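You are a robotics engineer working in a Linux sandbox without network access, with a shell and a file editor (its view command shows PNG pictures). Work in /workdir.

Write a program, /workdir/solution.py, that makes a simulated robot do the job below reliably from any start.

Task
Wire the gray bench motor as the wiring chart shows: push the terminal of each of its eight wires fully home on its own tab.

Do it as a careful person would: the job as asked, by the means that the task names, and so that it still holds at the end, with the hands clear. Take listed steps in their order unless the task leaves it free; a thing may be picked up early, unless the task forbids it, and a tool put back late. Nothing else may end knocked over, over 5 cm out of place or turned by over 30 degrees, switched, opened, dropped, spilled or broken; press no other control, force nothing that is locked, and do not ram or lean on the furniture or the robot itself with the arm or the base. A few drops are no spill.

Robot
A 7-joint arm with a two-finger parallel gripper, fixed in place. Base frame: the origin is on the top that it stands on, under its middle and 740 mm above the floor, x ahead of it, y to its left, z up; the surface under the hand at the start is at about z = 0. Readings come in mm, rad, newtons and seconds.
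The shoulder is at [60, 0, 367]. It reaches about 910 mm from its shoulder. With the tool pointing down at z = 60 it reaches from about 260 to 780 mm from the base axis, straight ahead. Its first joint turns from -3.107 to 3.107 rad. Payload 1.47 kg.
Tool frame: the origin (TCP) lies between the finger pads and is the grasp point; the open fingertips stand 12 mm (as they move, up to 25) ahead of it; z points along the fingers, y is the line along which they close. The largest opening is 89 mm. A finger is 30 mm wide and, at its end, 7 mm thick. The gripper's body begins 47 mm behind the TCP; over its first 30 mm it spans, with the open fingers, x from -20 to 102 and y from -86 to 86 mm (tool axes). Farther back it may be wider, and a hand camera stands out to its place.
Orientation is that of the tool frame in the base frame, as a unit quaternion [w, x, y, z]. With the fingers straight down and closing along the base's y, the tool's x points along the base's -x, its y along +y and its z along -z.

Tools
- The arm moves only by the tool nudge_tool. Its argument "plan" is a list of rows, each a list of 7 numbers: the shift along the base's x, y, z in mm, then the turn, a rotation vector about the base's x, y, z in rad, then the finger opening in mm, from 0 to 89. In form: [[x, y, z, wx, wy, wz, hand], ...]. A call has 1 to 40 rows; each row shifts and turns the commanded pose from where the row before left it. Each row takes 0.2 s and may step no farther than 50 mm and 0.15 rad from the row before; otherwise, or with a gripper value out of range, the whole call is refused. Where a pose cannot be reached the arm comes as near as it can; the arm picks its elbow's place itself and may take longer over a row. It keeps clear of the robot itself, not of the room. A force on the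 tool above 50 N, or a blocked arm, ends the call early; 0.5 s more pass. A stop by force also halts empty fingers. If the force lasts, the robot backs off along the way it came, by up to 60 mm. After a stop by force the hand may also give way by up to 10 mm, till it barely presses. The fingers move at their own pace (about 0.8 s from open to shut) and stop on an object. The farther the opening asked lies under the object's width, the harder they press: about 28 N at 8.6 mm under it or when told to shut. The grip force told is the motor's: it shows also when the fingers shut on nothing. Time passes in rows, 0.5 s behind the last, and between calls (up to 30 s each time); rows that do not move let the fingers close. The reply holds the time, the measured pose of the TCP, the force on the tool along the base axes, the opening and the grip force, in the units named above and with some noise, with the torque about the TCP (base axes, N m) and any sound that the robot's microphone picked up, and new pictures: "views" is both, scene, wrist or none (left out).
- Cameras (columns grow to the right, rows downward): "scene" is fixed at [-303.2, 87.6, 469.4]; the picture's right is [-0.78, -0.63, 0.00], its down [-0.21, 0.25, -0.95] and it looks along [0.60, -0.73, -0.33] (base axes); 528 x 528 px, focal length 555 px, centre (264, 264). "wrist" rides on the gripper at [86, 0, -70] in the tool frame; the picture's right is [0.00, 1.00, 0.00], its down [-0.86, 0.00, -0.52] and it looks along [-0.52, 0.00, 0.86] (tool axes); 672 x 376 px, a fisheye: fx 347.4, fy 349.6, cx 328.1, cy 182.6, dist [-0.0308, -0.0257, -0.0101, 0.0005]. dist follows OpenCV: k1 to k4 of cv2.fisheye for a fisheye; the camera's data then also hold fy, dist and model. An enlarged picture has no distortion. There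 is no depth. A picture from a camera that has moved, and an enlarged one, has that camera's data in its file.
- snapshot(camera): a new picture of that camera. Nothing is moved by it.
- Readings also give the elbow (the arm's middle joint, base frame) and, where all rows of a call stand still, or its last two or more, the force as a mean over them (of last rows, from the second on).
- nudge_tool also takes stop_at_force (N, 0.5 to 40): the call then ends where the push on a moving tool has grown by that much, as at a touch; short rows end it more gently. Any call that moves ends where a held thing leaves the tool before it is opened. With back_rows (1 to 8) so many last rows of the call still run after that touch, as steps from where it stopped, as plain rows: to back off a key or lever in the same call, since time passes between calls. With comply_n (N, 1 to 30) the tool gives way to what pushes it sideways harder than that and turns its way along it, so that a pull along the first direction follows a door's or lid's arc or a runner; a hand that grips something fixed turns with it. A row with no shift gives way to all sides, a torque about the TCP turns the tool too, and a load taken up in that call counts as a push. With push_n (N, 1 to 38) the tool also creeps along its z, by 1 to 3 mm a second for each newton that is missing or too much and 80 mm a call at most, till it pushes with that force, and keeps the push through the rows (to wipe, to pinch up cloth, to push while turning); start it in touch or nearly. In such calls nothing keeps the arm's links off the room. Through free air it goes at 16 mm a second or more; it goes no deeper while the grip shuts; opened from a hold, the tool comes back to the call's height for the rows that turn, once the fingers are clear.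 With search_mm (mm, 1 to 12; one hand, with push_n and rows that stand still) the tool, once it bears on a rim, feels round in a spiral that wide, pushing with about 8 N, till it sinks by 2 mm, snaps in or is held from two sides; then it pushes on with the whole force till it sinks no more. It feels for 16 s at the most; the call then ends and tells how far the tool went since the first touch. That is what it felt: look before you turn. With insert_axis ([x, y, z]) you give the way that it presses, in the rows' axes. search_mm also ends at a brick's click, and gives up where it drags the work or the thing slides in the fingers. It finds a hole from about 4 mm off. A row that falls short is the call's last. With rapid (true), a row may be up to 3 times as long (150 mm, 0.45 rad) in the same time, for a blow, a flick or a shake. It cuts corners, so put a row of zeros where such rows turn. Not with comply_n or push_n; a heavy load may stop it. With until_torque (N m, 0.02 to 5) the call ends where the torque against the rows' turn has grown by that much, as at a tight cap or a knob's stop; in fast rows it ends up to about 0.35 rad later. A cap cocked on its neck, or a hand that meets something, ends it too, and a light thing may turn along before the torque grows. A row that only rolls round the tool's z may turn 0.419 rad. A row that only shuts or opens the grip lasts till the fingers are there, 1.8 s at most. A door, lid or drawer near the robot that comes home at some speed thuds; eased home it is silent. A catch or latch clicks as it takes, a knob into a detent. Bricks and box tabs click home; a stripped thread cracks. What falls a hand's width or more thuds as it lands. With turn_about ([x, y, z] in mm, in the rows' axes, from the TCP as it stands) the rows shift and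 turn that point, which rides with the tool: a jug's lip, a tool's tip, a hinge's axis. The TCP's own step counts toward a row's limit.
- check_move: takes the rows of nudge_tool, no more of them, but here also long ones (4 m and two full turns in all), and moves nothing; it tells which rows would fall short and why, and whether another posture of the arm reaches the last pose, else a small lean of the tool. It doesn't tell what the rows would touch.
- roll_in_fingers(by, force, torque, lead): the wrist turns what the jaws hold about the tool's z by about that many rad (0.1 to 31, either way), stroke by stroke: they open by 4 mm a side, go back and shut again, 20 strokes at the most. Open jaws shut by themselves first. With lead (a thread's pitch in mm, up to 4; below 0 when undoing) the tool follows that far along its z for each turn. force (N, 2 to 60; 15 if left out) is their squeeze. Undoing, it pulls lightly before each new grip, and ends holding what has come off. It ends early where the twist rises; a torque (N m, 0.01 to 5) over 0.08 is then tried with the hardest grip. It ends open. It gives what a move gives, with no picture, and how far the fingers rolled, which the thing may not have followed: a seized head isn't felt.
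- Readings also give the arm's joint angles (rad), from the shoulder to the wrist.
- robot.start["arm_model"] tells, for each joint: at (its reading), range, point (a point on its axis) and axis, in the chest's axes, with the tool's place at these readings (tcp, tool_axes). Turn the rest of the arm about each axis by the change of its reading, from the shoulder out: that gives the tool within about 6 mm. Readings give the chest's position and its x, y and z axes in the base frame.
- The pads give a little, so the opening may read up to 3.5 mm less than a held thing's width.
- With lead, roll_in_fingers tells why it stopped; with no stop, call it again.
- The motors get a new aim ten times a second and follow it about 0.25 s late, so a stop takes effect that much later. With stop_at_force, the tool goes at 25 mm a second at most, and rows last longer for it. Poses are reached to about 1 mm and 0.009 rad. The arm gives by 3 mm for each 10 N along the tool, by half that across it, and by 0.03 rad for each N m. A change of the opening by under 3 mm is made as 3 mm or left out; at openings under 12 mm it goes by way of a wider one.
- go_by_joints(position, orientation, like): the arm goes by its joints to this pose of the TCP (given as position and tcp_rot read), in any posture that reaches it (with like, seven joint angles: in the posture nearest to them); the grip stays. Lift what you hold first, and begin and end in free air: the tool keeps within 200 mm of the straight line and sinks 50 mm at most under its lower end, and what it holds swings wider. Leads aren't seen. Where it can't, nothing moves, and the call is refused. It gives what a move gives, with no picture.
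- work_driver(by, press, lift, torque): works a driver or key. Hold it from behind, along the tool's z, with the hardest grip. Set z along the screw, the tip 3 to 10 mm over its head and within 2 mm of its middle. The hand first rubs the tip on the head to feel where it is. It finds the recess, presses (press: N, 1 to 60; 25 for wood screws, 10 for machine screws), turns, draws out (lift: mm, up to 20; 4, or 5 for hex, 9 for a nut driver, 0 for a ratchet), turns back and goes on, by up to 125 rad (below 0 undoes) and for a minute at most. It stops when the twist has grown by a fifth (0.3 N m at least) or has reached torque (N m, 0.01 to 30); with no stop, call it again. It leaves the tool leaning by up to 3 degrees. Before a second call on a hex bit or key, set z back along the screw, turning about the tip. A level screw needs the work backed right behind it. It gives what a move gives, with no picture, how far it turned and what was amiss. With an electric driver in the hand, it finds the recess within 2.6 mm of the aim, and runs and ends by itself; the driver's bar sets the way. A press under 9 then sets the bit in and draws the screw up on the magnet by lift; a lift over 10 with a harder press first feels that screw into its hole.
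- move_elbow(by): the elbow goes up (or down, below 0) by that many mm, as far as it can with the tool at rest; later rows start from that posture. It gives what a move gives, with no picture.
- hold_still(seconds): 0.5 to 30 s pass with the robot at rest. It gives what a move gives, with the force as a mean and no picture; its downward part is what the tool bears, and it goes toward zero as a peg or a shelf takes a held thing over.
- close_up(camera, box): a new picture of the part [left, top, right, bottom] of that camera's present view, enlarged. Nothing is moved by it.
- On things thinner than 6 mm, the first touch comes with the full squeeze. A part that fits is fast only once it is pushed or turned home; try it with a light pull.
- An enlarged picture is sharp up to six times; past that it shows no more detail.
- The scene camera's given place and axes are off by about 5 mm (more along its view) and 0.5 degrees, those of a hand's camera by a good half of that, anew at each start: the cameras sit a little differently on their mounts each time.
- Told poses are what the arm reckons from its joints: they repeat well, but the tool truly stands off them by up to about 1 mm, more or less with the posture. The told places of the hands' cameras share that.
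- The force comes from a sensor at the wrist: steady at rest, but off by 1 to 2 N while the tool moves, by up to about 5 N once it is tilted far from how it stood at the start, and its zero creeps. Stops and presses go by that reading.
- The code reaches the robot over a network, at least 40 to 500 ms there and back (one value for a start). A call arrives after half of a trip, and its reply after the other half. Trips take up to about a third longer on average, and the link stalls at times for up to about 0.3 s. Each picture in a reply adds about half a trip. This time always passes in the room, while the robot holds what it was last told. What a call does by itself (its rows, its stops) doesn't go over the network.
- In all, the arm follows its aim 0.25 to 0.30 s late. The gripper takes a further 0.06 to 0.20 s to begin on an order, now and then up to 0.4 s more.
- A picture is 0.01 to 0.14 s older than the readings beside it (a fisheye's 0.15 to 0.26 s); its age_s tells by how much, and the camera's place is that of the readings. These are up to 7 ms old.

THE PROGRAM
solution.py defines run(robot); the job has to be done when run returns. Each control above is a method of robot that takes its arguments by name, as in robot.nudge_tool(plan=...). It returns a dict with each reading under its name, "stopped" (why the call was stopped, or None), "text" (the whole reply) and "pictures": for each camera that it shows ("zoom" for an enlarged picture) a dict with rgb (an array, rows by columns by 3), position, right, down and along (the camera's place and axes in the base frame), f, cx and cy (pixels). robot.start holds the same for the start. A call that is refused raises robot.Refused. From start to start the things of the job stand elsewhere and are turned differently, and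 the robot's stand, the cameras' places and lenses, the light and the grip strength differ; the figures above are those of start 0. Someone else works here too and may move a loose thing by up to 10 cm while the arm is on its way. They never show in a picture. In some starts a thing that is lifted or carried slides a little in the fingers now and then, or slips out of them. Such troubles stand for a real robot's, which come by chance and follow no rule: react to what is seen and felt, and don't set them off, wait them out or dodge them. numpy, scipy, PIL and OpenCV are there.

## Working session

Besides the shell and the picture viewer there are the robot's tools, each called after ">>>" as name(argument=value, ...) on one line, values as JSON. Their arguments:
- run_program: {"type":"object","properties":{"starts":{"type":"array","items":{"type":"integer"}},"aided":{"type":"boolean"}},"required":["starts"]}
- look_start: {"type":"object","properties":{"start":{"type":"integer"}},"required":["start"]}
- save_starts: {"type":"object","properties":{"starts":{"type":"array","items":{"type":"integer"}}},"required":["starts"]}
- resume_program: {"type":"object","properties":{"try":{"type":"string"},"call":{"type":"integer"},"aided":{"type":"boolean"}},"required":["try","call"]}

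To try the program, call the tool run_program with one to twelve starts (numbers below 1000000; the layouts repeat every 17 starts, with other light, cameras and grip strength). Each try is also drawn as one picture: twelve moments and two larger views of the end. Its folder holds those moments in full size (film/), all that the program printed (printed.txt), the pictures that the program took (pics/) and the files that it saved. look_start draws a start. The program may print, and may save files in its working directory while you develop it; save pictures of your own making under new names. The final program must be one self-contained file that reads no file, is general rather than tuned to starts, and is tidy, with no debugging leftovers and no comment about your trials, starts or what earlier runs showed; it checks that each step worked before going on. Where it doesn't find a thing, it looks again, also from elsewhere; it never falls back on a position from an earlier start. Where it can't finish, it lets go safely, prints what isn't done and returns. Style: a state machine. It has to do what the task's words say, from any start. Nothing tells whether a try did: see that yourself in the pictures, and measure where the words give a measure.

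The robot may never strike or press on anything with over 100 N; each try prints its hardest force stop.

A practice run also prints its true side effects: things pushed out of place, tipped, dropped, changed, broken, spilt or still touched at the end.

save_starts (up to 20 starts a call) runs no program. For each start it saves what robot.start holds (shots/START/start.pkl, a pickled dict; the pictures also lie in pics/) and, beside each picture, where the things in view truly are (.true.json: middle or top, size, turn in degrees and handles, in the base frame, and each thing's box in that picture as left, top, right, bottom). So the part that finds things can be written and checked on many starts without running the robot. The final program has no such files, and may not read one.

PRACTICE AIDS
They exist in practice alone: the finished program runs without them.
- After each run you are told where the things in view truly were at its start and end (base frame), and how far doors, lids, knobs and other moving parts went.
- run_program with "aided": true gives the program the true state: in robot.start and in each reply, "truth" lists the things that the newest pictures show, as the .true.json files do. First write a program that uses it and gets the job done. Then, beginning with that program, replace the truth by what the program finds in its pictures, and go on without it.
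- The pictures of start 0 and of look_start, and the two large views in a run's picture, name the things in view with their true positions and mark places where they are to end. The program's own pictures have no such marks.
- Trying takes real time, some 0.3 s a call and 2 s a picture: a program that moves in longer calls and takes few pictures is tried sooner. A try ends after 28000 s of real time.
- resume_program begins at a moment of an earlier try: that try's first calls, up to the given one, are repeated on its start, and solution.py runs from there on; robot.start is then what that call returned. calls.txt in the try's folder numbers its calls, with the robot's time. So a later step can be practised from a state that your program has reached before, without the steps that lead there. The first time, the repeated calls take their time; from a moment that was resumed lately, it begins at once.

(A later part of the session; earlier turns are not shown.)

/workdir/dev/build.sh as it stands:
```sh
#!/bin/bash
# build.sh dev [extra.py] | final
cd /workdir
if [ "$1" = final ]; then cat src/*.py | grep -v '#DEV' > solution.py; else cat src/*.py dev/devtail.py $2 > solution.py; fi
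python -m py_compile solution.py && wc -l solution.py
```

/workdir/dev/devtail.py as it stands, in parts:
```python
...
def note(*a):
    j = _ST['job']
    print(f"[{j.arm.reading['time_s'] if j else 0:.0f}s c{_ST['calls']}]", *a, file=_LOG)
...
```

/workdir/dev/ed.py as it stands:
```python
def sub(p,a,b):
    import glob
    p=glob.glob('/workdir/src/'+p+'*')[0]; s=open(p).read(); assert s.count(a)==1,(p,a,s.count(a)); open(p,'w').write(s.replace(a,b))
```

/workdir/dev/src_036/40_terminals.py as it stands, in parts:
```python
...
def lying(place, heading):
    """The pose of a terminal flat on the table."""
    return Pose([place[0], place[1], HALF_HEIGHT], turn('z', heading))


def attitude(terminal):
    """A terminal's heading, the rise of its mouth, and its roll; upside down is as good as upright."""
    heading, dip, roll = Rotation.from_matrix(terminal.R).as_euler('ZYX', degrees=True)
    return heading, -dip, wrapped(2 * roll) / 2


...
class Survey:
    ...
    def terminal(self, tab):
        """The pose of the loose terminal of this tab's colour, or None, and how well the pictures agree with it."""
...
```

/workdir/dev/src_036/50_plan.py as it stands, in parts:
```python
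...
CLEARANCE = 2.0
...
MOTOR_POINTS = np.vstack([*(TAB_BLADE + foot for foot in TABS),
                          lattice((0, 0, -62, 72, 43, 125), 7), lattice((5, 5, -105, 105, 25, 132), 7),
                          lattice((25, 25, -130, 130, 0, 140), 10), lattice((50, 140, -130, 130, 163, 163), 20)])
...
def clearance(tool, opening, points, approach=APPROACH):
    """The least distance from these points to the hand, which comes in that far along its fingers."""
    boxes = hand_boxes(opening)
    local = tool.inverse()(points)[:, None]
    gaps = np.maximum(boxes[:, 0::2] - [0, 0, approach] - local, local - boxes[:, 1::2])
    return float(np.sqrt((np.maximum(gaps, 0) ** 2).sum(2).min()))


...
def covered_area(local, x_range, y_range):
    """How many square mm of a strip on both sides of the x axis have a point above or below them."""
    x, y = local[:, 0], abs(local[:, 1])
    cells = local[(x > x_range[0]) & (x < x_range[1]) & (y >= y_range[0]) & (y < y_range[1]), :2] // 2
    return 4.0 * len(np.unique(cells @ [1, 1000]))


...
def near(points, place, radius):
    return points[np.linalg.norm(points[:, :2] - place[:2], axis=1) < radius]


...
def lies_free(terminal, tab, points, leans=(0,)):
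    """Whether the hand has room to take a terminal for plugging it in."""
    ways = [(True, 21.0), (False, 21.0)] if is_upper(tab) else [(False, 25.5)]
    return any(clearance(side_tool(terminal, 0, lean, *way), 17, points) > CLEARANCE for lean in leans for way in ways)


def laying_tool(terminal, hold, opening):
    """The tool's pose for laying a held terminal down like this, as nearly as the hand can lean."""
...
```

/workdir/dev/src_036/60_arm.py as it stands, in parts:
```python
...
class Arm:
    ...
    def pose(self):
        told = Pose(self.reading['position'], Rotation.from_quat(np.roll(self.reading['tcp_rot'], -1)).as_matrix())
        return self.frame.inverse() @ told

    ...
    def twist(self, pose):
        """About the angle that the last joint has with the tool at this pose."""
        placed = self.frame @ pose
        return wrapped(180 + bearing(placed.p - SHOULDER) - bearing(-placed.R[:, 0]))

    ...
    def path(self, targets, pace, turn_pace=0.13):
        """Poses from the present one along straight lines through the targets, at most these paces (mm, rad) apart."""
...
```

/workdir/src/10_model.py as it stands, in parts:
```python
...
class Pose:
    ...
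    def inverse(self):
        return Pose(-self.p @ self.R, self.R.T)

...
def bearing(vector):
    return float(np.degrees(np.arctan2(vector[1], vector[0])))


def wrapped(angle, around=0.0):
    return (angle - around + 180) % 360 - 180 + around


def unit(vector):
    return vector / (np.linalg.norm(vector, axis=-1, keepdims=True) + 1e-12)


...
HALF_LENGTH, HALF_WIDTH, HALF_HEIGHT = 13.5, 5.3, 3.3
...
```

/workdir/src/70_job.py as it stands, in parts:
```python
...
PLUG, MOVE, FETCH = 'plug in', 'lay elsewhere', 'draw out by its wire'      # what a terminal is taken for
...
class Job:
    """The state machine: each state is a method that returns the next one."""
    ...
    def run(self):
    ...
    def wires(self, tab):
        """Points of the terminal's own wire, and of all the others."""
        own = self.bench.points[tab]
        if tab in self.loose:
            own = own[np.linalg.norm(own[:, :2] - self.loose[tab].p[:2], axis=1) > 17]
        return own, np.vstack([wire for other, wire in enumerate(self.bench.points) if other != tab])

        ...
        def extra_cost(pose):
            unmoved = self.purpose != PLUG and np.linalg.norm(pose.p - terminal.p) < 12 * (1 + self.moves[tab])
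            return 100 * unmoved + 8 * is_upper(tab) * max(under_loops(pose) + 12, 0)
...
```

```bash
cd /workdir; cat src/50_plan.py
```

```text
# ---------------------------------------------------------------- planning grasps

HOLD_DEPTH = 22.3       # from the TCP down to the axis of a held terminal
FLOOR_GAP = 0.4         # under the fingertips while they shut
CLEARANCE = 2.0
HANGING = 7.5           # a wire above this height passes over a terminal that lies flat
SHUT = 1.5
APPROACH = 130.0        # the hand comes and goes this far along its fingers
CLEAR_HEIGHT = 185.0    # of the TCP, for moving about over wires and motor

TERMINAL_POINTS = np.vstack([lattice((-2.5, HALF_LENGTH, -HALF_WIDTH, HALF_WIDTH, -HALF_HEIGHT, HALF_HEIGHT), 7),
                             lattice((-HALF_LENGTH, -6, -2.7, 2.7, -2.7, 2.7), 6)])
MOTOR_POINTS = np.vstack([*(TAB_BLADE + foot for foot in TABS),
                          lattice((0, 0, -62, 72, 43, 125), 7), lattice((5, 5, -105, 105, 25, 132), 7),
                          lattice((25, 25, -130, 130, 0, 140), 10), lattice((50, 140, -130, 130, 163, 163), 20)])
# The part of the bench over which the wires of the lower row hang once they are plugged in.
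UNDER_LOOPS = np.array([(0, 45), (-42, 43), (-70, 35), (-95, 19), (-118, -2), (-129, -33), (-129, -65), (-117, -97),
                        (-86, -128), (-45, -135), (0, -90)], np.float32)


@dataclass
class Grasp:
    """Where the hand shuts to take a terminal."""
    kind: str               # 'sides', 'ends' or 'wire'
    tool: Pose
    opening: float
    hold: Pose              # what is held, in the tool frame, once the fingers are shut
    cost: float

    def fits(self, width):
        """Whether fingers that stop at this width hold what they should."""
        if self.kind == 'wire':
            return 0.6 < width < 12
        return abs(width - np.ptp(self.hold(TERMINAL_POINTS)[:, 1])) < 2.2


def is_upper(tab):
    return bool(TABS[tab, 2] > TABS[0, 2])


def seat(tab):
    """The pose of a terminal that is fully home on this tab."""
    return Pose(TABS[tab] - [HALF_LENGTH, 0, 0])


def obstacles(terminals):
    return np.vstack([MOTOR_POINTS, *(terminal(TERMINAL_POINTS) for terminal in terminals)])


def clearance(tool, opening, points, approach=APPROACH):
    """The least distance from these points to the hand, which comes in that far along its fingers."""
    boxes = hand_boxes(opening)
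    local = tool.inverse()(points)[:, None]
    gaps = np.maximum(boxes[:, 0::2] - [0, 0, approach] - local, local - boxes[:, 1::2])
    return float(np.sqrt((np.maximum(gaps, 0) ** 2).sum(2).min()))


def plugging_tool(tab, hold, points):
    """The tool's pose with a terminal that it holds like this fully home, or None if the hand has no room there.

    To gain room the hand may lean a little, since the terminal then swivels between the pads.
    """
    pivot, options = Pose([HALF_LENGTH - 9, 0, 0]), []
    for pitch in (0, -2, -4, -6, -9, -12, 3, 6, 9, 12):
        tool = seat(tab) @ pivot @ Pose(R=turn('y', pitch)) @ pivot.inverse() @ hold.inverse()
        room = clearance(tool, 14, points, 0)
        if room > 1 and tool.R[2, 2] < -0.75:
            options.append((abs(pitch) + 2.5 * max(3.5 - room, 0), tool))
    return min(options, key=lambda option: option[0])[1] if options else None


def reseating_tool(tab, points):
    """The tool's pose for taking a terminal that is on its tab, or None if the hand has no room there."""
    tool = Pose(seat(tab).p + [-12, 0, HOLD_DEPTH], facing(0))
    return tool if clearance(tool, 19, points) > 0.5 else None


def way_out(tool):
    """The two poses by which the hand leaves from among the wires, and in reverse comes there."""
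    above = tool @ Pose([0, 0, -APPROACH])
    return tool @ Pose([0, 0, -62]), Pose(above.p, facing(bearing(-tool.R[:, 0]))).at_height(CLEAR_HEIGHT)


def raised_to(tool, height):
    """The pose after backing off along the fingers, and then going straight up to at least this height."""
    clear = tool @ Pose([0, 0, -np.clip(height - tool.p[2], 12, 40)])
    return clear.at_height(max(height, clear.p[2]))


def finger_height(tool, opening):
    """The height of the fingers' lowest corner."""
    return min(tool(corners(box))[:, 2].min() for box in hand_boxes(opening)[:4])


def upright(terminal):
    """The same terminal with the upper one of its two flat sides as its top."""
    return terminal if terminal.R[2, 2] >= 0 else terminal @ Pose(R=turn('x', 180))


def side_tool(terminal, pitch, lean, reverse, stick_out, opening=17.0, aside=0.0):
    """The tool's pose for holding a terminal by its sides, with the camera behind it or, reversed, ahead of it."""
    heading, rise, _ = attitude(terminal)
    R = turn('z', heading) @ turn('y', -rise) @ turn('x', lean) @ turn('y', rise - pitch) @ facing(180 * reverse)
    slant = np.clip(abs(rise - pitch) / 30, 0, 1)
    pinch = HALF_LENGTH - stick_out + slant * (stick_out - HALF_LENGTH + 1)
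    along = (HALF_LENGTH - stick_out - pinch) * (0.75 if reverse else -0.75)
    tool = Pose(terminal([pinch, 0, 0]), R) @ Pose([along, aside, -HOLD_DEPTH + 3 * slant])
    return tool @ Pose([0, 0, max(FLOOR_GAP - finger_height(tool, opening), 0) / R[2, 2]])


def side_grasps(terminal, stick_outs, pitches=()):
    """Holds by the sides in which the mouth is that far ahead of the TCP; leaning, they reach closer to the motor."""
    _, rise, roll = attitude(terminal)
    pitches = {*pitches, *(round(float(np.clip(rise * share, -30, 30))) for share in (0, 0.5, 1))}
    leans = {0, -4, 4, -7, 7} | {round(float(np.clip(roll, -limit, limit))) for limit in (15, 25, 90)}
    for pitch, lean, reverse, stick_out in itertools.product(pitches, leans, (False, True), stick_outs):
        # The pads turn the terminal onto its nearest pair of faces.
        faces = 90 * round((roll - lean) / 110)
        skew, held = abs(roll - lean - faces), facing(180 * reverse).T @ turn('y', pitch - rise) @ turn('x', faces)
        for opening, aside in ((17, 0), (14, 0), (19, 2), (19, -2)):
            opening += 2 * (skew > 15)
            tool = side_tool(terminal, pitch, lean, reverse, stick_out, opening, aside)
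            seen = (tool.inverse() @ terminal).shifted([0, aside, 0])
            pinched = seen([[1, y, z] for y in (-HALF_WIDTH, HALF_WIDTH) for z in (-HALF_HEIGHT, HALF_HEIGHT)])
            bite = fingertip(2 * HALF_WIDTH) - np.sort(pinched[:, 2])[1]
            if bite > 2.6 and tool.R[2, 2] < -0.8:
                cost = (8 * max(6 - bite, 0) + max(skew, 3 * skew - 16) + abs(faces) + abs(rise - pitch)
                        + 3 * abs(opening - 17) + 8 * stick_outs.index(stick_out))
                yield Grasp('sides', tool, opening, Pose(seen.p, held), cost)


def end_grasps(terminal):
    """Holds from mouth to barrel, just above the wire; tilted back, they reach right up to the motor."""
    heading, rise, _ = attitude(terminal)
    pinch = terminal.p - [0, 0, 1.1 + HALF_LENGTH * abs(terminal.R[2, 0])]
    for yaw in (heading + 90, heading - 90) if abs(rise) < 20 else ():
        for tilt, along in ((3, 0), (-4, -7), (12, 10), (18, 10.5), (24, 11), (30, 11), (-12, -10)):
            R = facing(yaw, tilt)
            tool = Pose(pinch - R @ [along, 0, fingertip(2 * HALF_LENGTH)], R)
            tool = tool.shifted([0, 0, max(0.2 - finger_height(tool, 2 * HALF_LENGTH), 0)])
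            yield Grasp('ends', tool, 35.0, tool.inverse() @ upright(terminal), 50 + 0.6 * abs(tilt))


def root_of(wire):
    """The index of the point at which a wire comes out of the motor."""
    return int(np.argmax(wire[:, 0] - abs(wire[:, 2] - 40)))


def middle_line(wire):
    """Points along the middle of a wire, about 6 mm apart, from its end as far as it is seen back to its root."""
    tree = cKDTree(wire)
    links = tree.sparse_distance_matrix(tree, 14)
    parts = connected_components(links)[1]
    gaps = np.linalg.norm(wire - wire[root_of(wire)], axis=1)
    start = np.argmin(np.where(parts == np.bincount(parts).argmax(), gaps, np.inf))
    steps = np.floor(dijkstra(links, indices=start) / 6)
    return np.array([np.median(wire[steps == step], axis=0) for step in np.unique(steps[np.isfinite(steps)])[::-1]])


def wire_grasps(wire):
    """Holds on the outer half of a wire, by which its terminal can be drawn out from where the hand has no room."""
    line = middle_line(wire) if len(wire) else []
    for step in range(6, min(len(line) // 2 + 2, 17)):
        along = unit(line[step - 2] - line[step + 2])
        for reverse, tilt in itertools.product((0, 180), (0, 12, -12, 24, -24)) if abs(along[2]) < 0.75 else ():
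            tool = Pose(line[step], facing(bearing(along) + reverse, tilt)) @ Pose([0, 0, 7 - fingertip(17)])
            tool = tool.shifted([0, 0, max(FLOOR_GAP - finger_height(tool, 17), 0)])
            cost = 4 * step + 0.6 * abs(tilt) + 30 * abs(along[2])
            yield Grasp('wire', tool, 17.0, tool.inverse() @ Pose(line[step]), cost)


def covered_area(local, x_range, y_range):
    """How many square mm of a strip on both sides of the x axis have a point above or below them."""
    x, y = local[:, 0], abs(local[:, 1])
    cells = local[(x > x_range[0]) & (x < x_range[1]) & (y >= y_range[0]) & (y < y_range[1]), :2] // 2
    return 4.0 * len(np.unique(cells @ [1, 1000]))


def crowding(grasp, own, foreign):
    """The cost of the wire that would get under the fingers or between them, or has to be swept aside."""
    half, back = grasp.opening / 2, grasp.tool.inverse()
    hanging, low = back(foreign[foreign[:, 2] > HANGING]), back(foreign[foreign[:, 2] <= HANGING])
    cost = 0.1 * covered_area(hanging, (-15, 15), (0, 16))
    if grasp.kind == 'wire':
        local = back(foreign)
        cost += 0.5 * covered_area(local[local[:, 2] < fingertip(grasp.opening) + 2], (-16, 16), (0, half + 8))
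    if grasp.kind == 'sides':
        cost += 0.4 * covered_area(np.vstack([back(own), low]), (-15, 15), (half, half + 7))
        cost += 1.5 * covered_area(low, (-15, 15), (0, half - 1))
    return cost


def sidestep(tool, loops, points, length, width):
    """The pose near this one, on its level and no closer to the motor, that has the least wire hanging round it."""
    hanging, points, options = tool.inverse()(loops), points[points[:, 2] > 2 * HALF_HEIGHT + 1], [(np.inf, tool)]
    for shift in lattice((-42, 0, -36, 36, 0, 0), 6):
        if min(clearance(tool.shifted(share * shift), 11, points) for share in (0.5, 1)) > CLEARANCE or not shift.any():
            under = covered_area(hanging - shift @ tool.R, (-length / 2, length / 2), (0, width / 2))
            options.append((under + np.hypot(0.5 * shift[0], shift[1]), tool.shifted(shift)))
    return min(options, key=lambda option: option[0])[1]


def sweep(grasp, terminal, loops, points):
    """Where the shut fingers start and end to push hanging wires off a terminal, or None if none hang over it.

    They only ever push toward the motor, which puts no pull on the terminals that are plugged in.
    """
    if covered_area(grasp.tool.inverse()(loops), (-17, 17), (0, grasp.opening / 2 + 8)) < 20:
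        return None
    rise = terminal(SLEEVE)[:, 2].max() + 1.2 - finger_height(grasp.tool, 2 * HALF_WIDTH)
    end = grasp.tool @ Pose([0, 0, rise / grasp.tool.R[2, 2]])
    return sidestep(end, loops, points, 36, 22), end


def near(points, place, radius):
    return points[np.linalg.norm(points[:, :2] - place[:2], axis=1) < radius]


def under_loops(terminal):
    """How deep a terminal and the room to take it reach in under the wires of the lower row."""
    spots = terminal([[HALF_LENGTH, 0, 0], [3, 13, 0], [3, -13, 0], [-22, 13, 0], [-22, -13, 0]])
    return max(cv2.pointPolygonTest(UNDER_LOOPS, (x, y), True) for x, y, _ in spots.tolist())


def lies_free(terminal, tab, points, leans=(0,)):
    """Whether the hand has room to take a terminal for plugging it in."""
    ways = [(True, 21.0), (False, 21.0)] if is_upper(tab) else [(False, 25.5)]
    return any(clearance(side_tool(terminal, 0, lean, *way), 17, points) > CLEARANCE for lean in leans for way in ways)


def laying_tool(terminal, hold, opening):
    """The tool's pose for laying a held terminal down like this, as nearly as the hand can lean."""
    tool = terminal @ hold.inverse()
    excess = max(np.arccos(np.clip(-tool.R[2, 2], -1, 1)) - np.radians(40), 0)
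    R = Rotation.from_rotvec(unit(np.cross(tool.R[:, 2], [0, 0, -1])) * excess).as_matrix() @ tool.R
    tool = Pose(terminal.p - R @ hold.p, R)
    lowest = min(finger_height(tool, opening) - FLOOR_GAP, (tool @ hold)(TERMINAL_POINTS)[:, 2].min())
    return tool.shifted([0, 0, -lowest])


def resting_places(terminal, own, foreign, others, extra_cost):
    """Poses in which a terminal may lie free of wires and other terminals, the best first."""
    own = np.vstack([own, terminal.p])
    root = own[root_of(own)]
    detours = np.linalg.norm(own - root, axis=1) + np.linalg.norm(own - terminal.p, axis=1)
    span = np.linalg.norm(terminal.p - root)
    reach = max(np.clip(0.85 * np.percentile(detours, 95), span, span + 25), 112)
    heading, spots = attitude(terminal)[0], []
    for place in lattice((-220, -40, -150, 150, 0, 0), 6):
        way = np.linalg.norm(place[:2] - terminal.p[:2])
        if np.linalg.norm(place - root) < reach and (way < 100 or np.linalg.norm(place - root) < 130):
            # A wire swings about its root and takes the terminal part of the way round with it.
            natural = heading + 0.55 * wrapped(bearing(place - root) - bearing(terminal.p - root))
            wires, terminals = near(foreign, place, 40), near(others, place, 62)
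            for swing in (0, 25, -25):
                pose = lying(place, natural + swing)
                local, back = pose.inverse()(wires), pose.inverse()(terminals)
                cost = (way + 0.8 * abs(swing) + extra_cost(pose) + covered_area(local, (-28, 16), (0, 9))
                        + 0.2 * covered_area(local, (-30, 20), (9, 19)) + covered_area(back, (-60, -14), (0, 8)))
                spots.append((cost, pose))
    return [pose for _, pose in sorted(spots, key=lambda spot: spot[0])]
```

```bash
cd /workdir; cat src/60_arm.py; cat dev/sm.py; cat dev/sh.py
```

```text
# ---------------------------------------------------------------- the arm

SHOULDER = np.array([60.0, 0.0, 367.0])


class Blocked(Exception):
    """A move through free air did not arrive."""


class Arm:
    """The robot's controls and readings in a frame of choice."""

    def __init__(self, robot):
        self.robot, self.reading = robot, robot.start
        self.frame, self.mount = Pose(), np.zeros(6)
        self.opening = 89.0
        self.lens = robot.snapshot(camera='wrist')['pictures']['wrist']
        self.eye = self.pose.inverse() @ self.told_camera(self.lens)
        self.eye_readings = [self.eye.p]

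    # -- readings

    @staticmethod
    def told_camera(picture):
        return Pose(picture['position'], Rotation.from_matrix(
            np.stack([picture['right'], picture['down'], picture['along']], 1)).as_matrix())

    @property
    def pose(self):
        told = Pose(self.reading['position'], Rotation.from_quat(np.roll(self.reading['tcp_rot'], -1)).as_matrix())
        return self.frame.inverse() @ told

    @property
    def force(self):
        return np.asarray(self.reading.get('mean force', self.reading['ft_force'])) @ self.frame.R

    @property
    def width(self):
        return self.reading['width']

    def is_at(self, target):
        return (np.linalg.norm(self.pose.p - target.p) < 4
                and np.linalg.norm(turn_between(self.pose.R, target.R)) < 0.06)

    def twist(self, pose):
        """About the angle that the last joint has with the tool at this pose."""
        placed = self.frame @ pose
        return wrapped(180 + bearing(placed.p - SHOULDER) - bearing(-placed.R[:, 0]))

    # -- moves

    def path(self, targets, pace, turn_pace=0.13):
        """Poses from the present one along straight lines through the targets, at most these paces (mm, rad) apart."""
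        poses, twist = [self.pose], np.degrees(self.reading['joint angles'][-1])
        for target in targets:
            start = poses[-1]
            swing = wrapped(bearing(target.R[:, 0]) - bearing(start.R[:, 0]), twist - self.twist(target))
            twist = self.twist(target)
            lean = turn_between(start.R, turn('z', -swing) @ target.R)
            angle = abs(np.radians(swing)) + np.linalg.norm(lean)
            count = int(max(np.linalg.norm(target.p - start.p) / pace, angle / turn_pace)) + 1
            poses += [Pose(start.p + (target.p - start.p) * share,
                           turn('z', swing * share) @ Rotation.from_rotvec(lean * share).as_matrix() @ start.R)
                      for share in np.arange(1, count + 1) / count]
        return poses

    def rows(self, poses):
        return [np.r_[self.frame.R @ (b.p - a.p), self.frame.R @ turn_between(a.R, b.R), self.opening].tolist()
                for a, b in zip(poses, poses[1:])]

    def reaches(self, *targets):
        """Whether the joints would let the tool go through these poses."""
        reply = self.robot.check_move(plan=self.rows(self.path(targets, 150, 0.6)))
        if 'would fall short' in reply: note('unreachable', targets[-1].p, reply['text'][:170])  #DEV
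        return 'would fall short' not in reply

    def within_reach(self, pose):
        """This pose or, where it is out of reach, one nearer to the shoulder."""
        inward = self.frame.inverse()(SHOULDER) - pose.p
        poses = (pose.shifted(share * inward) for share in (0, 0.05, 0.1, 0.2, 0.3))
        return next((pose for pose in poses if self.reaches(pose)), self.pose)

    def first_in_reach(self, tools):
        """The first of these poses to which the hand can come down and from which it can leave, or None."""
        barred = []
        for tool in tools:
            if all(np.linalg.norm(tool.p - other.p) + 300 * np.linalg.norm(turn_between(tool.R, other.R)) > 20
                   for other in barred):
                low, high = way_out(tool)
                if self.reaches(high, low, tool, low, high):
                    return tool
                barred.append(tool)
            if len(barred) > 12:
                break
        return None

    def follow(self, poses, **options):
        """Steps the commanded pose as from the first pose through the others; returns why it stopped."""
        rows = self.rows(poses)
        for first in range(0, len(rows), 40):
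            self.reading = self.robot.nudge_tool(plan=rows[first:first + 40], **options)
            if self.reading['stopped'] or 'out of reach' in self.reading['text']:
                break
        return self.reading['stopped']

    def move(self, *targets, opening=None, careful=False):
        """Goes through free air; a careful move is slow, and ends where the hand meets something or is held back."""
        self.opening = self.opening if opening is None else float(opening)
        pace, options = (5.0, {'stop_at_force': 6}) if careful else (30.0, {})
        for _ in range(3):
            stopped = self.follow(self.path(targets, pace), **options)
            if stopped:
                raise Blocked(stopped)
            if self.is_at(targets[-1]):
                return
            self.rest()
            note('short', self.pose.p, targets[-1].p)  #DEV
            nearest = int(np.argmin([np.linalg.norm(target.p - self.pose.p) for target in targets]))
            targets = targets[nearest:]
        raise Blocked('the arm fell short of its aim')

    def feel(self, target, force, pace=4.0):
        """Goes slowly toward the target; returns whether it met something on the way."""
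        return bool(self.follow(self.path([target], pace), stop_at_force=force))

    def nudge(self, shift, pace=2.0, rotation=(0, 0, 0)):
        """Shifts and turns (rad) the commanded pose, also while the tool bears on something."""
        count = int(max(np.linalg.norm(shift) / pace, np.linalg.norm(rotation) / 0.1)) + 1
        return self.follow([Pose().varied(np.r_[shift, rotation] * k / count) for k in range(count + 1)])

    def grip(self, opening):
        self.opening = min(opening, 89.0)
        self.nudge((0, 0, 0))

    def rest(self):
        self.reading = self.robot.hold_still(seconds=0.5)

    def raise_elbow(self):
        """Undoes the sideways drift of the elbow, which uses up the range of the joints. Needs free air."""
        joints = self.reading['joint angles']
        if abs(joints[2]) > 0.45:
            placed = self.frame @ self.pose
            like = [np.radians(bearing(placed.p - SHOULDER)), joints[1], 0, joints[3], 0, joints[5],
                    np.radians(self.twist(self.pose))]
            with contextlib.suppress(self.robot.Refused):
                self.reading = self.robot.go_by_joints(position=placed.p.tolist(), like=np.array(like).tolist(),
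                                                       orientation=list(self.reading['tcp_rot']))
            note('elbow', joints, self.reading['joint angles'], self.pose.p)  #DEV

    # -- pictures

    def view(self, picture):
        camera = self.frame.inverse() @ self.told_camera(picture).varied(self.mount)
        return View(picture, camera, self.pose, self.width)

    def as_told(self, view):
        """The view in the base frame, without the correction of the camera's mount."""
        camera = self.frame @ view.camera @ Pose().varied(self.mount).inverse()
        return View(view.picture, camera, self.frame @ view.tool, view.opening)

    def look(self, points):
        """An enlarged wrist picture that holds these points, taken with the arm at rest."""
        self.rest()
        return self.zoom(self.pose.inverse()(points))

    def zoom(self, points):
        """An enlarged wrist picture that holds these points of the tool frame."""
        whole = View(self.lens, self.eye.varied(self.mount))
        pixels, size = whole.project(points), np.array([whole.width, whole.height])
        half = np.clip(np.ptp(pixels, axis=0).max() / 2, 45, 200)
        middle = np.clip((pixels.min(0) + pixels.max(0)) / 2, [half, 30], size - [half, 30])
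        reach = np.minimum(half, np.minimum(middle, size - middle))
        box = [int(value) for value in (*(middle - reach), *(middle + reach))]
        picture = self.robot.close_up(camera='wrist', box=box)['pictures']['zoom']
        # The places of camera and tool are each told with noise of their own, though the two are one body.
        camera, tool = self.frame.inverse() @ self.told_camera(picture), self.pose
        self.eye_readings.append(tool.inverse()(camera.p))
        gap = camera.p - tool(np.mean(self.eye_readings, axis=0))
        return View(picture, camera.shifted(-gap / 2).varied(self.mount), tool.shifted(gap / 2), self.width)

    def look_from(self, pose, points):
        self.move(self.within_reach(pose), opening=89.0)
        return self.look(points)


import sys,re,glob
# one line per attempt
for run in sys.argv[1:]:
  for f in sorted(glob.glob(f'/workdir/runs/{run}/log.txt')):
    print('#',f.split('/')[-2]); cur=None; out=[]; v=0
    for l in open(f):
        m=re.match(r'\[(\d+)s c(\d+)\] (.*)',l)
        if not m:
            if 'pop' in l or 'thud' in l: cur.append('HEARD:'+('pop' if 'pop' in l else 'thud'))
            if 'Error' in l: out.append([l.strip()])
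            continue
        t=re.sub(r'\s+',' ',m.group(3)); n=[float(x) for x in re.findall(r'-?\d+\.?\d*',t)]
        if t.startswith('view'): v=int(n[0])
        elif t.startswith(('== approach','== reseat','== inspect','== find_motor')): cur=[f'c{m.group(2)} v{v+1} '+(t[3:] if 'approach' not in t else 't'+t[-1])]; out.append(cur)
        elif t.startswith('replan'): cur.append(('plug ' if 'True' in t else 'move ')+('None' if 'None' in t else f"{'ends' if 'ends' in t else 'WIRE' if 'wire' in t else 's'}{n[1]:.0f} w{n[2]:.0f} x{n[3]:.0f}"+(f' lean{n[6]},{n[7]}' if abs(n[6])+abs(n[7])>.02 else '')))
        elif t.startswith('close look') and n[7]<0.7: cur.append(f'look{n[7]}/{n[-2]}')
        elif t.startswith('sweep'): cur.append(f'sweep{n[0]:.0f},{n[1]:.0f}')
        elif t.startswith('down') and abs(n[2])>0.8: cur.append(f'down{n[2]}')
        elif t.startswith('rest'): cur.append(f'rest{n[0]:.0f},{n[1]:.0f}')
        elif t.startswith('agreement') and (n[0]<.7 or abs(n[1])>1.5 or abs(n[4])>3 or abs(n[5])>3): cur.append(f'hold{n[0]} x{n[1]} p{n[4]:.0f} r{n[5]:.0f}')
        elif t.startswith('pushed'): cur.append(('snap' if 'True' in t else 'NOSNAP')+f'{n[0]:.1f},{n[1]:.1f},{n[2]:.1f}'+(f' pull{n[3]}/{n[4]}' if n[3]<3 or n[4]>.6 else ''))
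        elif t.startswith('seat'): cur.append(f'[{n[3]:.1f} {n[6]:.0f} {n[7]:.0f} {n[-1]}]' if 'None' not in t else '[None]')
        elif t.startswith(('BLOCKED','END','short','shifted')): cur.append(re.sub(r'stopped in row (\d+).*',r'F\1',t).replace('BLOCKED INJECTED drop at','DROP')[:50]+(f' {m.group(1)}s' if t[0]=='E' else ''))
        
        
    for c in out: print(' '.join(c))
import glob,re,collections,sys
rows=[]
for d in sorted(sum([glob.glob('runs/'+p) for p in sys.argv[1:]],[])):
    try: L=open(d+'/log.txt').read().split('\n')
    except: continue
    h=None
    for l in L:
        if '== pick' in l: h=None; fresh=True
        m=re.search(r'\] down \[(.*?)\]',l)
        if m: down=float(m[1].split()[2])
        m=re.search(r'\] hold \[(.*?)\] \[(.*?)\] (\S+)',l)
        if m and h is None and fresh: h=float(m[1].split()[2])
        if m: w=float(m[3])
        m=re.search(r'pushed (\w+)',l)
        if m and h is not None and fresh: rows.append((d[5:],h,down,w,m[1]=='True')); fresh=False
for name,k,edges in (('depth',1,[0,21,23,24,24.7,25.3,30]),('down',2,[-9,0.5,1,1.5,2,3,9]),('width',3,[0,10,11.1,11.5,12,20])):
    for a,b in zip(edges,edges[1:]):
        s=[r[4] for r in rows if a<=r[k]<b]; print(name,a,b,sum(s),'/',len(s))
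print([r for r in rows if not r[4]])
```

```bash
cd /workdir; python dev/sm.py '044*'; grep -E "loose|rest |replan" runs/044_start740042/log.txt | cut -c1-260 | head -60
```

```text
# 044_start535759
c1 v1 find_motor None
c59 v15 t5 move s4 w17 x4 rest-70,84
c91 v19 t2 move ends98 w35 x10 lean0.5,0.03 down0.81 rest-58,-54
c120 v23 t2 look0.63/0.95 move ends70 w35 x9 lean0.21,-0.03 rest-58,-150
c150 v27 t2 plug s7 w17 x-12 down2.68 NOSNAP1.6,0.2,0.5 hold0.88 x-4.28 p-14 r0 NOSNAP4.3,0.1,3.1 pull1.7/3.0 hold0.67 x0.24 p-6 r0 rest-64,-150 rest-58,-150 rest-70,-150 rest-76,-150 rest-76,-144 rest-82,-150 rest-64,-144 rest-52,-150 rest-82,-144 rest-64,-150 rest-76,-150 rest-88,-150 rest-82,-138 rest-70,-144 rest-70,-150 rest-76,-150
c227 v35 t2 look0.56/0.87 plug s29 w17 x-12 lean0.19,0.18 down1.58
c255 v39 t2 look0.55/0.92 plug s132 w17 x-12 lean0.18,0.19 down1.93
c282 v43 t2 look0.59/0.92 plug s222 w17 x-12 lean0.2,0.16 down1.13
c311 v47 t2 look0.59/0.75 plug s275 w17 x-12 down2.48 NOSNAP4.9,0.2,0.7 hold0.82 x-6.77 p-12 r0 rest-70,-150
c368 v54 t6 move s7 w17 x-4 rest-160,-48
c399 v58 t2 look0.59/0.96 plug s46 w19 x-12 lean0.18,0.19 down1.52
c426 v62 t2 look0.6/0.95 plug s142 w14 x-12 lean0.2,0.17 hold0.84 x-0.75 p4 r0 snap3.0,0.2,0.5
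c474 v68 t3 plug s1 w17 x-12 snap0.6,0.2,-0.6
c521 v74 t1 plug s1 w17 x-12 snap0.1,0.2,-0.9
c566 v80 t0 plug s0 w17 x-12 snap0.2,-0.0,-1.0
c599 v83 inspect 0 [0.1 -0 1 0.91] [-0.1 -0 -1 0.93] [-0.1 -0 -0 0.96] [0.2 -1 1 0.93]
c625 v89 t5 plug s47 w14 x12 snap-0.6,0.0,-0.9
c670 v95 t4 plug s1 w17 x8 snap-0.3,0.0,-0.4
c715 v101 t6 plug s6 w17 x-8 snap1.3,0.2,-0.3
c760 v107 t7 plug s1 w17 x8 snap-0.1,0.0,-0.9
c792 v110 inspect 7 [0.1 -1 2 0.92] [-0.1 0 -1 0.87] [-0.1 -1 -0 0.85] [0.6 -1 2 0.81] [-0.2 0 -1 0.79] [0.3 -0 0 0.88] [0.2 -0 -1 0.85] [0.1 -0 0 0.86] END cpu 211.179785199 1346s
# 044_start740042
c1 v1 find_motor None
c59 v15 t5 move ends66 w35 x10 lean0.31,0.03 rest-94,60
c88 v19 t2 move ends95 w35 x11 lean0.41,0.0 rest-52,-96
c117 v23 t2 move ends68 w35 x10 lean0.2,0.04 rest-64,0
c146 v27 t2 look0.54/0.65 plug s9 w19 x-12 hold0.79 x-0.0 p2 r10 NOSNAP0.7,-0.0,-0.2 pull1.9/2.4 hold0.63 x2.0 p-0 r0 NOSNAP2.3,-0.3,-0.8 pull3.1/2.2 hold0.62 x3.25 p-4 r0 rest-58,6
c221 v35 t2 plug s46 w14 x-11 lean0.11,-0.15 down-1.22 snap-0.0,-0.4,-0.5
c266 v41 t3 plug s4 w17 x-12 sweep-6,0 snap-0.3,0.1,-0.8
c317 v48 t1 plug s1 w17 x-12 down-0.91 snap-0.2,-0.3,-0.3
c363 v54 t0 plug s1 w17 x-12 down-0.82 snap-0.2,0.0,-0.2
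c396 v57 inspect 0 [0.1 0 -1 0.95] [-0.1 0 2 0.95] [-0.2 -1 1 0.96] [0.2 -0 -0 0.95]
c421 v63 t5 plug s3 w17 x8 down-0.81 snap0.1,-0.1,-0.2
c466 v69 t4 plug s1 w17 x8 snap-0.8,-0.2,-1.0
c512 v75 t6 plug s15 w17 x-8 down-0.82 snap0.2,-0.3,-0.5
c557 v81 t7 plug s1 w17 x8 snap-0.7,-0.2,-0.9
c589 v84 inspect 7 [0.1 -0 -0 0.85] [-0.1 0 1 0.9] [-0.2 -1 1 0.94] [0.2 -1 1 0.79] [-0.1 0 -1 0.82] [0.3 -0 0 0.91] [0.1 0 -1 0.85] [0.1 -0 -1 0.87] END cpu 163.489963274 1072s
[58s c58] loose {2: (-24, -78, 3, 89, 0, 0), 3: (-79, -51, 3, 94, 0, 0), 1: (-110, -38, 3, 90, 0, 0), 0: (-176, -21, 3, 93, 0, 0), 5: (-46, 41, 3, -84, 0, 0), 4: (-120, 57, 3, -88, 0, 0), 6: (-137, -87, 3, 94, 0, 0), 7: (-168, 45, 3, -86, 0, 0)}
[70s c64] replan 5 False ('ends', 66, 35.0, [10.2, 0.0, 23.9], [0.31, 0.03])
[80s c68] rest [-94.   60.    3.3] -102
[105s c87] loose {2: (-24, -78, 3, 89, 0, 0), 3: (-79, -51, 3, 94, 0, 0), 1: (-110, -38, 3, 90, 0, 0), 0: (-176, -21, 3, 93, 0, 0), 5: (-92, 60, 3, -121, 0, 0), 4: (-120, 57, 3, -88, 0, 0), 6: (-137, -87, 3, 93, 0, 0), 7: (-168, 45, 3, -85, 0, 0)}
[118s c93] replan 2 False ('ends', 95, 35.0, [10.6, 0.0, 24.0], [0.41, 0.0])
[128s c97] rest [-52.  -96.    3.3] 69
[152s c116] loose {2: (-44, -95, 3, 101, 0, 0), 3: (-79, -51, 3, 96, 0, 0), 1: (-110, -38, 3, 92, 0, 0), 0: (-176, -21, 3, 92, 0, 0), 5: (-92, 60, 3, -121, 0, 0), 4: (-120, 57, 3, -88, 0, 0), 6: (-137, -86, 3, 93, 0, 0), 7: (-168, 45, 3, -86, 0, 0)}
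[164s c122] replan 2 False ('ends', 68, 35.0, [9.8, 0.0, 23.9], [0.2, 0.04])
[174s c126] rest [-64.    0.    3.3] 54
[201s c145] loose {2: (-56, -8, 3, 48, 0, 0), 3: (-79, -51, 3, 97, 0, 0), 1: (-110, -39, 3, 92, 0, 0), 0: (-176, -21, 3, 92, 0, 0), 5: (-93, 60, 3, -121, 0, 0), 4: (-121, 57, 3, -88, 0, 0), 6: (-138, -87, 3, 93, 0, 0), 7: (-169, 45, 3, -85, 0, 0)}
[214s c151] replan 2 True ('sides', 9, 19.0, [-12.0, 0.0, 22.3], [0.0, -0.0])
[302s c200] rest [-58.    6.    3.3] 43
[335s c220] loose {2: (-69, -8, 3, 35, 0, 0), 3: (-79, -51, 3, 97, 0, 0), 1: (-110, -38, 3, 92, 0, 0), 0: (-176, -21, 3, 92, 0, 0), 5: (-92, 60, 3, -121, 0, 0), 4: (-120, 57, 3, -88, 0, 0), 6: (-137, -86, 3, 93, 0, 0), 7: (-168, 45, 3, -86, 0, 0)}
[347s c226] replan 2 True ('sides', 46, 14.0, [-11.1, 0.0, 23.8], [0.11, -0.15])
[415s c265] loose {3: (-79, -51, 3, 96, 0, 0), 1: (-110, -38, 3, 92, 0, 0), 0: (-176, -21, 3, 92, 0, 0), 5: (-92, 60, 3, -121, 0, 0), 4: (-120, 57, 3, -88, 0, 0), 6: (-137, -87, 3, 93, 0, 0), 7: (-168, 45, 3, -86, 0, 0)}
[429s c271] replan 3 True ('sides', 4, 17.0, [-12.0, -0.0, 22.3], [-0.0, -0.0])
[509s c316] loose {1: (-110, -38, 3, 92, 0, 0), 0: (-176, -21, 3, 93, 0, 0), 5: (-92, 60, 3, -121, 0, 0), 4: (-120, 57, 3, -88, 0, 0), 6: (-137, -87, 3, 93, 0, 0), 7: (-168, 45, 3, -86, 0, 0)}
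[524s c322] replan 1 True ('sides', 1, 17.0, [-12.0, -0.0, 22.3], [0.0, 0.0])
[594s c362] loose {0: (-176, -21, 3, 92, 0, 0), 5: (-92, 60, 3, -121, 0, 0), 4: (-120, 57, 3, -88, 0, 0), 6: (-137, -87, 3, 93, 0, 0), 7: (-168, 45, 3, -86, 0, 0)}
[611s c368] replan 0 True ('sides', 1, 17.0, [-12.0, 0.0, 22.3], [-0.0, -0.0])
[694s c420] loose {5: (-92, 60, 3, -121, 0, 0), 4: (-120, 57, 3, -88, 0, 0), 6: (-137, -86, 3, 94, 0, 0), 7: (-168, 45, 3, -86, 0, 0)}
[713s c426] replan 5 True ('sides', 3, 17.0, [7.5, -0.0, 22.3], [-0.0, -0.0])
[786s c465] loose {4: (-120, 57, 3, -88, 0, 0), 6: (-137, -87, 3, 94, 0, 0), 7: (-168, 45, 3, -86, 0, 0)}
[804s c471] replan 4 True ('sides', 1, 17.0, [7.5, 0.0, 22.3], [-0.0, -0.0])
[880s c511] loose {6: (-137, -87, 3, 94, 0, 0), 7: (-168, 45, 3, -86, 0, 0)}
[900s c517] replan 6 True ('sides', 15, 17.0, [-7.5, -0.0, 22.3], [0.0, 0.0])
[972s c556] loose {7: (-168, 45, 3, -86, 0, 0)}
[990s c562] replan 7 True ('sides', 1, 17.0, [7.5, 0.0, 22.3], [-0.0, -0.0])
```

```bash
cd /workdir; cat > dev/rs.py <<'E'
import glob,re,sys,ast
import numpy as np
for d in sorted(sum([glob.glob('runs/'+p) for p in sys.argv[1:]],[])):
    try: L=open(d+'/log.txt').read().split('\n')
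    except: continue
    if any('INJECT' in l for l in L): continue
    loose={};tab=None;rest=None;pend={}
    for l in L:
        m=re.search(r'\] loose (\{.*\})',l)
        if m:
            new=ast.literal_eval(m[1])
            if rest is not None and tab in new and tab in loose:
                pend[tab]=(loose[tab],rest,new[tab],kind)
            rest=None; loose=new
        m=re.search(r"\] replan (\d) (\w+) \('(\w+)', (\d+)",l)
        if m:
            tab=int(m[1]); kind=m[3]+m[2][0]
            if tab in pend:
                a,r,b,k=pend.pop(tab)
                print(d[5:],int(d.split('start')[1])%17,'t',tab,k,a[:2],a[3],'->',r,'=>',b,'then',m[2],m[3],m[4], '' if m[2]=='True' else '   <<<<')
        m=re.search(r'\] rest \[(.*?)\] (\S+)',l)
        if m: rest=(*[int(float(x)) for x in m[1].split()[:2]],int(m[2]))
E
python dev/rs.py '03[3-9]*' '04*' | awk '{print}' | cut -c1-170 | sort -k2,2n | grep -E " t [0-3] " ; grep -n "HALF_WIDTH\b.*=" src/10_model.py | head -3
```

```text
042_start205 1 t 2 endsF (-45, -91) 96 -> (-52, -108, 80) => (-49, -104, 3, 107, 0, 0) then False sides 64    <<<<
042_start205 1 t 2 sidesF (-49, -104) 107 -> (-82, -144, 110) => (-77, -141, 3, 129, 0, 0) then True sides 62 
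036_start104 2 t 2 endsF (-38, -37) 96 -> (-70, -24, 104) => (-64, -28, 3, 116, 0, 0) then True sides 27 
042_start206 2 t 2 endsF (-38, -36) 96 -> (-82, -36, 115) => (-76, -39, 3, 130, 0, 0) then True sides 28 
036_start106 4 t 2 endsF (-26, -82) 93 -> (-52, -48, 63) => (-45, -55, 3, 66, 0, 0) then True sides 134 
042_start208 4 t 2 endsF (-30, -82) 96 -> (-52, -60, 54) => (-42, -65, 3, 68, 0, 0) then False ends 69    <<<<
042_start208 4 t 2 endsF (-42, -65) 68 -> (-58, -150, 107) => (-53, -146, 3, 128, 0, 0) then True sides 3 
044_start535759 4 t 2 endsF (-25, -82) 92 -> (-58, -54, 67) => (-49, -63, 3, 78, 0, 0) then False ends 70    <<<<
044_start535759 4 t 2 endsF (-49, -63) 78 -> (-58, -150, 118) => (-57, -144, 3, 138, 0, 0) then True sides 7 
044_start535759 4 t 2 sidesT (-54, -150) 137 -> (-70, -150, 135) => (-70, -149, 3, 141, 0, 0) then True sides 46 
044_start535759 4 t 2 sidesT (-57, -144) 138 -> (-76, -150, 159) => (-54, -151, 3, 137, 0, 0) then True sides 29 
036_start108 6 t 2 endsF (-47, -53) 94 -> (-70, 6, 55) => (-66, -3, 3, 74, 0, 0) then False sides 8    <<<<
036_start108 6 t 2 sidesF (-66, -3) 74 -> (-64, 24, 69) => (-61, 6, 3, 70, 0, 0) then True sides 19 
042_start210 6 t 2 endsF (-47, -53) 95 -> (-70, 6, 55) => (-62, -4, 3, 72, 0, 0) then False sides 17    <<<<
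042_start210 6 t 2 sidesF (-62, -4) 72 -> (-58, 24, 41) => (-56, 14, 3, 62, 0, 0) then True sides 17 
036_start111 9 t 2 endsF (-34, -27) 81 -> (-76, -24, 98) => (-68, -25, 3, 112, 0, 0) then True sides 28 
042_start200 13 t 2 endsF (-52, -63) 93 -> (-94, -30, 85) => (-91, -33, 3, 97, 0, 0) then True sides 3 
042_start201 14 t 2 endsF (-48, -38) 81 -> (-82, 0, 79) => (-62, -17, 3, 89, 0, 0) then False sides 29    <<<<
042_start201 14 t 2 sidesF (-62, -17) 89 -> (-76, -6, 64) => (-75, -7, 3, 85, 0, 0) then True sides 18 
036_start100 15 t 2 endsF (-24, -79) 88 -> (-58, -96, 91) => (-51, -93, 3, 114, 0, 0) then True sides 68 
042_start202 15 t 2 endsF (-24, -78) 89 -> (-52, -102, 68) => (-45, -102, 3, 100, 0, 0) then False ends 64    <<<<
042_start202 15 t 2 endsF (-45, -102) 100 -> (-88, -96, 89) => (-81, -95, 3, 102, 0, 0) then True sides 113 
044_start740042 15 t 2 endsF (-24, -78) 89 -> (-52, -96, 69) => (-44, -95, 3, 101, 0, 0) then False ends 68    <<<<
044_start740042 15 t 2 endsF (-44, -95) 101 -> (-64, 0, 54) => (-56, -8, 3, 48, 0, 0) then True sides 9 
044_start740042 15 t 2 sidesT (-56, -8) 48 -> (-58, 6, 43) => (-69, -8, 3, 35, 0, 0) then True sides 46 
036_start101 16 t 2 endsF (-33, -24) 92 -> (-76, 6, 104) => (-66, -8, 3, 119, 0, 0) then False sides 17    <<<<
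036_start101 16 t 2 sidesF (-66, -8) 119 -> (-100, -6, 103) => (-97, -8, 3, 119, 0, 0) then True sides 1 
042_start203 16 t 2 endsF (-33, -24) 93 -> (-76, 6, 100) => (-68, -5, 3, 113, 0, 0) then True sides 70 
100:HALF_LENGTH, HALF_WIDTH, HALF_HEIGHT = 13.5, 5.3, 3.3
```

```bash
cd /workdir; cat dev/devtail.py | head -70; cat dev/ed.py; cat dev/inject.py | head -40; cp -r src dev/src_043
```

```text
# ---- development wrapper
import pickle as _pk, traceback as _tb, time as _tm
_LOG = open('log.txt', 'w', buffering=1)
_ST = dict(n=0, job=None, calls=0)
np.set_printoptions(suppress=True, precision=2, linewidth=200)
def note(*a):
    j = _ST['job']
    print(f"[{j.arm.reading['time_s'] if j else 0:.0f}s c{_ST['calls']}]", *a, file=_LOG)
class _Rec:
    def __init__(s, r): s._r = r; s.start = r.start; s.Refused = r.Refused; s.truth = r.start.get('truth')
    def __getattr__(s, k):
        f = getattr(s._r, k)
        def g(**kw):
            o = f(**kw); _ST['calls'] += 1
            if o.get('truth') and o.get('pictures'): s.truth = o['truth']
            if k == 'nudge_tool' and _ST['job']:
                a = _ST['job'].arm; a.reading = o; P = a.pose
                print(f"   c{_ST['calls']} n{len(kw['plan'])} w{kw['plan'][-1][6]:.0f}", P.p.round(1), f"yaw{bearing(-P.R[:,0]):.1f} tilt{np.degrees(np.arcsin(-P.R[2,0])):.1f}", 'F', a.force.round(1), o['width'], o['grip_force'], "j%.1f,%.1f,%.1f,%.1f"%tuple(o['joint angles'][k] for k in (2,4,5,6)), o.get('heard') or '', (o['stopped'] or '')[:70], file=_LOG)
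            return o
        return g
_view = Arm.zoom
def _rview(self, points):
    v = _view(self, points); _ST['n'] += 1; picture = v.picture
    _pk.dump(dict(picture=picture, camera=(v.camera.p, v.camera.R), tool=(v.tool.p, v.tool.R), opening=v.opening, frame=(self.frame.p, self.frame.R), mount=self.mount, truth=self.robot.truth), open(f"v{_ST['n']:03d}.pkl", 'wb'))
    note('view', _ST['n'])
    return v
Arm.zoom = _rview
def run(robot):
    j = Job(_Rec(robot)); _ST['job'] = j
    try:
        (DEVMAIN if 'DEVMAIN' in globals() else Job.run)(j)
    except Exception:
        note(_tb.format_exc()); print(_tb.format_exc()[-600:])
    note('END cpu', _tm.process_time())
_NAMES='yellow brown red orange black white blue green'.split()
def dev_truth(j, view):
    t=[t for t in (j.robot.truth or []) if t['name']==_NAMES[j.tab]+' spade terminal']
    if not t: return None
    return 'TRUE', (j.arm.frame @ view.tool).inverse()(t[0]['centre']), t[0]['tilt']
def dev_look(j):
    v=j.arm.look(j.arm.pose(corners((-32, 25, -40, 40, 15, 28)))); note('devlook', dev_truth(j, v))
def dev_grasp(g):
    return g and (g.kind, round(g.cost), float(g.opening), g.hold.p.round(1).tolist(), g.tool.R[:2, 2].round(2).tolist())
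def sub(p,a,b):
    import glob
    p=glob.glob('/workdir/src/'+p+'*')[0]; s=open(p).read(); assert s.count(a)==1,(p,a,s.count(a)); open(p,'w').write(s.replace(a,b))
def DEVMAIN(j):
    global measure_seat
    rng=np.random.default_rng(int(abs(j.arm.pose.p[0]*10)))
    mode=int(rng.integers(3)); mode=globals().get('MODE',mode)
    note('inject mode',mode)
    if mode==0:
        ms=measure_seat; bad=Counter({int(rng.integers(4)):2,int(rng.integers(4,8)):2,int(rng.integers(8)):1})
        def fake(views,home):
            tab=int(np.argmin(np.linalg.norm(TABS-home.p,axis=1))); p=ms(views,home)
            if bad[tab]>j.reseats[tab] and p: p=p.shifted([-2,0,0])
            return p
        measure_seat=fake
    else:
        drops=Counter(rng.choice(8,4,replace=False).tolist()); carry=Job.carry
        def carry_(self):
            if drops[self.tab]:
                drops[self.tab]-=1; arm,home=self.arm,self.home; self.carried.add(self.tab)
                P=arm.path([arm.pose @ Pose([0, 0, arm.pose.p[2] - home.p[2] - 28]), home.shifted([-48, 0, 28]), home.shifted([-28, 0, 20]), home.shifted([-21, 0, 0])],5)
                arm.follow(P[:int(rng.uniform(.25,1.05)*len(P))+1],stop_at_force=6)
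                arm.grip(15.0); arm.rest(); arm.grip(0.0)
                raise Blocked(f'INJECTED drop at {arm.pose.p.round()} w{arm.width}')
            return carry(self)
        carry_.__name__='carry'; Job.carry=carry_
    Job.run(j)
```

```bash
cd /workdir; grep -n "def lying" -A4 src/*.py; grep -n "def wrapped" -A4 src/*.py; python - <<'E'
import sys; sys.path.insert(0,'dev')
from ed import sub
sub('50','''def resting_places(terminal, own, foreign, others, extra_cost):
    """Poses in which a terminal may lie free of wires and other terminals, the best first."""
''','''def sprung(pose, root, share):
    """Where a terminal that is let go comes to lie, as its wire draws it back a little and turns it outward."""
    heading, outward = attitude(pose)[0], pose.p - root
    return lying(pose.p - 7 * share * unit(outward), heading + 0.25 * share * wrapped(bearing(outward) - heading))


def clutter(terminal, wires, terminals):
    """The cost of the wires that lie under or beside a terminal, and of the other terminals under its wire."""
    beside, behind = terminal.inverse()(wires), terminal.inverse()(terminals)
    return (covered_area(beside, (-28, 16), (0, 9)) + 0.3 * covered_area(beside, (-30, 20), (9, 19))
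            + covered_area(behind, (-60, -14), (0, 8)))


def resting_places(terminal, own, foreign, others, extra_cost):
    """Poses at which to let a terminal go, the best first, each followed by those into which it may spring."""
''')
sub('50','''                pose = lying(place, natural + swing)
                local, back = pose.inverse()(wires), pose.inverse()(terminals)
                cost = (way + 0.8 * abs(swing) + extra_cost(pose) + covered_area(local, (-28, 16), (0, 9))
                        + 0.2 * covered_area(local, (-30, 20), (9, 19)) + covered_area(back, (-60, -14), (0, 8)))
                spots.append((cost, pose))
    return [pose for _, pose in sorted(spots, key=lambda spot: spot[0])]
''','''                poses = [sprung(lying(place, natural + swing), root, share) for share in (0, 0.6, 1.2)]
                cost = np.mean([clutter(pose, wires, terminals) for pose in poses])
                spots.append((cost + way + 0.8 * abs(swing) + extra_cost(poses[0]), poses))
    return [poses for _, poses in sorted(spots, key=lambda spot: spot[0])]
''')
sub('50','near(foreign, place, 40), near(others, place, 62)','near(foreign, place, 45), near(others, place, 68)')
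sub('70','''        for pose in resting_places(terminal, *self.wires(tab), now[len(MOTOR_POINTS):], extra_cost):
            # The wire's spring turns the terminal and draws it back a little when it is let go.
            back = pose.p + 4 * unit(terminal.p - pose.p)
            sprung = [pose] + [lying(back, attitude(pose)[0] + error) for error in (-10, 10)]
            tool = laying_tool(pose, self.hold, opening)
            if (abs(self.arm.twist(tool)) < 160 and all(lies_free(spot, tab, later) for spot in sprung)
                    and clearance(tool, opening, now) >= 2 * CLEARANCE):
                note('rest', pose.p, round(attitude(pose)[0]))  #DEV
''','''        for poses in resting_places(terminal, *self.wires(tab), now[len(MOTOR_POINTS):], extra_cost):
            tool = laying_tool(poses[0], self.hold, opening)
            if (abs(self.arm.twist(tool)) < 160 and all(lies_free(pose, tab, later) for pose in poses)
                    and clearance(tool, opening, now) >= 2 * CLEARANCE):
                note('rest', poses[0].p, round(attitude(poses[0])[0]))  #DEV
''')
sub('70','''        self.grasps[self.tab] = grasp
        return self.lift''','''        self.grasps[self.tab] = grasp
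        if arm.width > 2 * HALF_WIDTH + 1.2:      # held askew, it would not stand the push
            self.purpose = MOVE
        return self.lift''')
E
python dev/sh.py '02[4-9]*' '03*' '04*' | tail -7 | cut -c1-1500
cat > dev/stop2.py <<'E'
def DEVMAIN(j):
    rel=Job.release
    def release(self):
        nxt=rel(self)
        return self.stand_clear if 2 in self.seated else nxt
    Job.release=release
    Job.run(j)
E
dev/build.sh dev dev/stop2.py
```

```text
src/40_terminals.py:78:def lying(place, heading):
src/40_terminals.py-79-    """The pose of a terminal flat on the table."""
src/40_terminals.py-80-    return Pose([place[0], place[1], HALF_HEIGHT], turn('z', heading))
src/40_terminals.py-81-
src/40_terminals.py-82-
src/10_model.py:63:def wrapped(angle, around=0.0):
src/10_model.py-64-    return (angle - around + 180) % 360 - 180 + around
src/10_model.py-65-
src/10_model.py-66-
src/10_model.py-67-def unit(vector):
down 3 9 0 / 0
width 0 10 0 / 0
width 10 11.1 599 / 609
width 11.1 11.5 9 / 12
width 11.5 12 0 / 0
width 12 20 0 / 4
[('024_start18', 21.88, -0.27, 10.8, False), ('026_start36', 21.96, -0.25, 10.5, False), ('026_start45', 23.26, -0.65, 10.8, False), ('026_start45', 22.05, -0.28, 10.8, False), ('026_start49', 22.11, -0.07, 11.2, False), ('027_start55', 22.57, -0.18, 12.8, False), ('027_start55', 22.29, -0.58, 11.2, False), ('027_start55', 24.4, 1.94, 10.9, False), ('029_start63', 20.85, -0.59, 12.2, False), ('030_start54', 21.98, -0.09, 10.8, False), ('030_start54', 20.46, -0.21, 10.8, False), ('030_start54', 22.15, 0.0, 11.3, False), ('035_start63', 21.06, 0.39, 12.2, False), ('035_start64', 22.91, -0.68, 10.8, False), ('044_start535759', 25.77, 2.68, 10.8, False), ('044_start535759', 24.85, 2.48, 10.8, False), ('044_start740042', 21.71, -0.71, 12.5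, False)]
1768 solution.py
```

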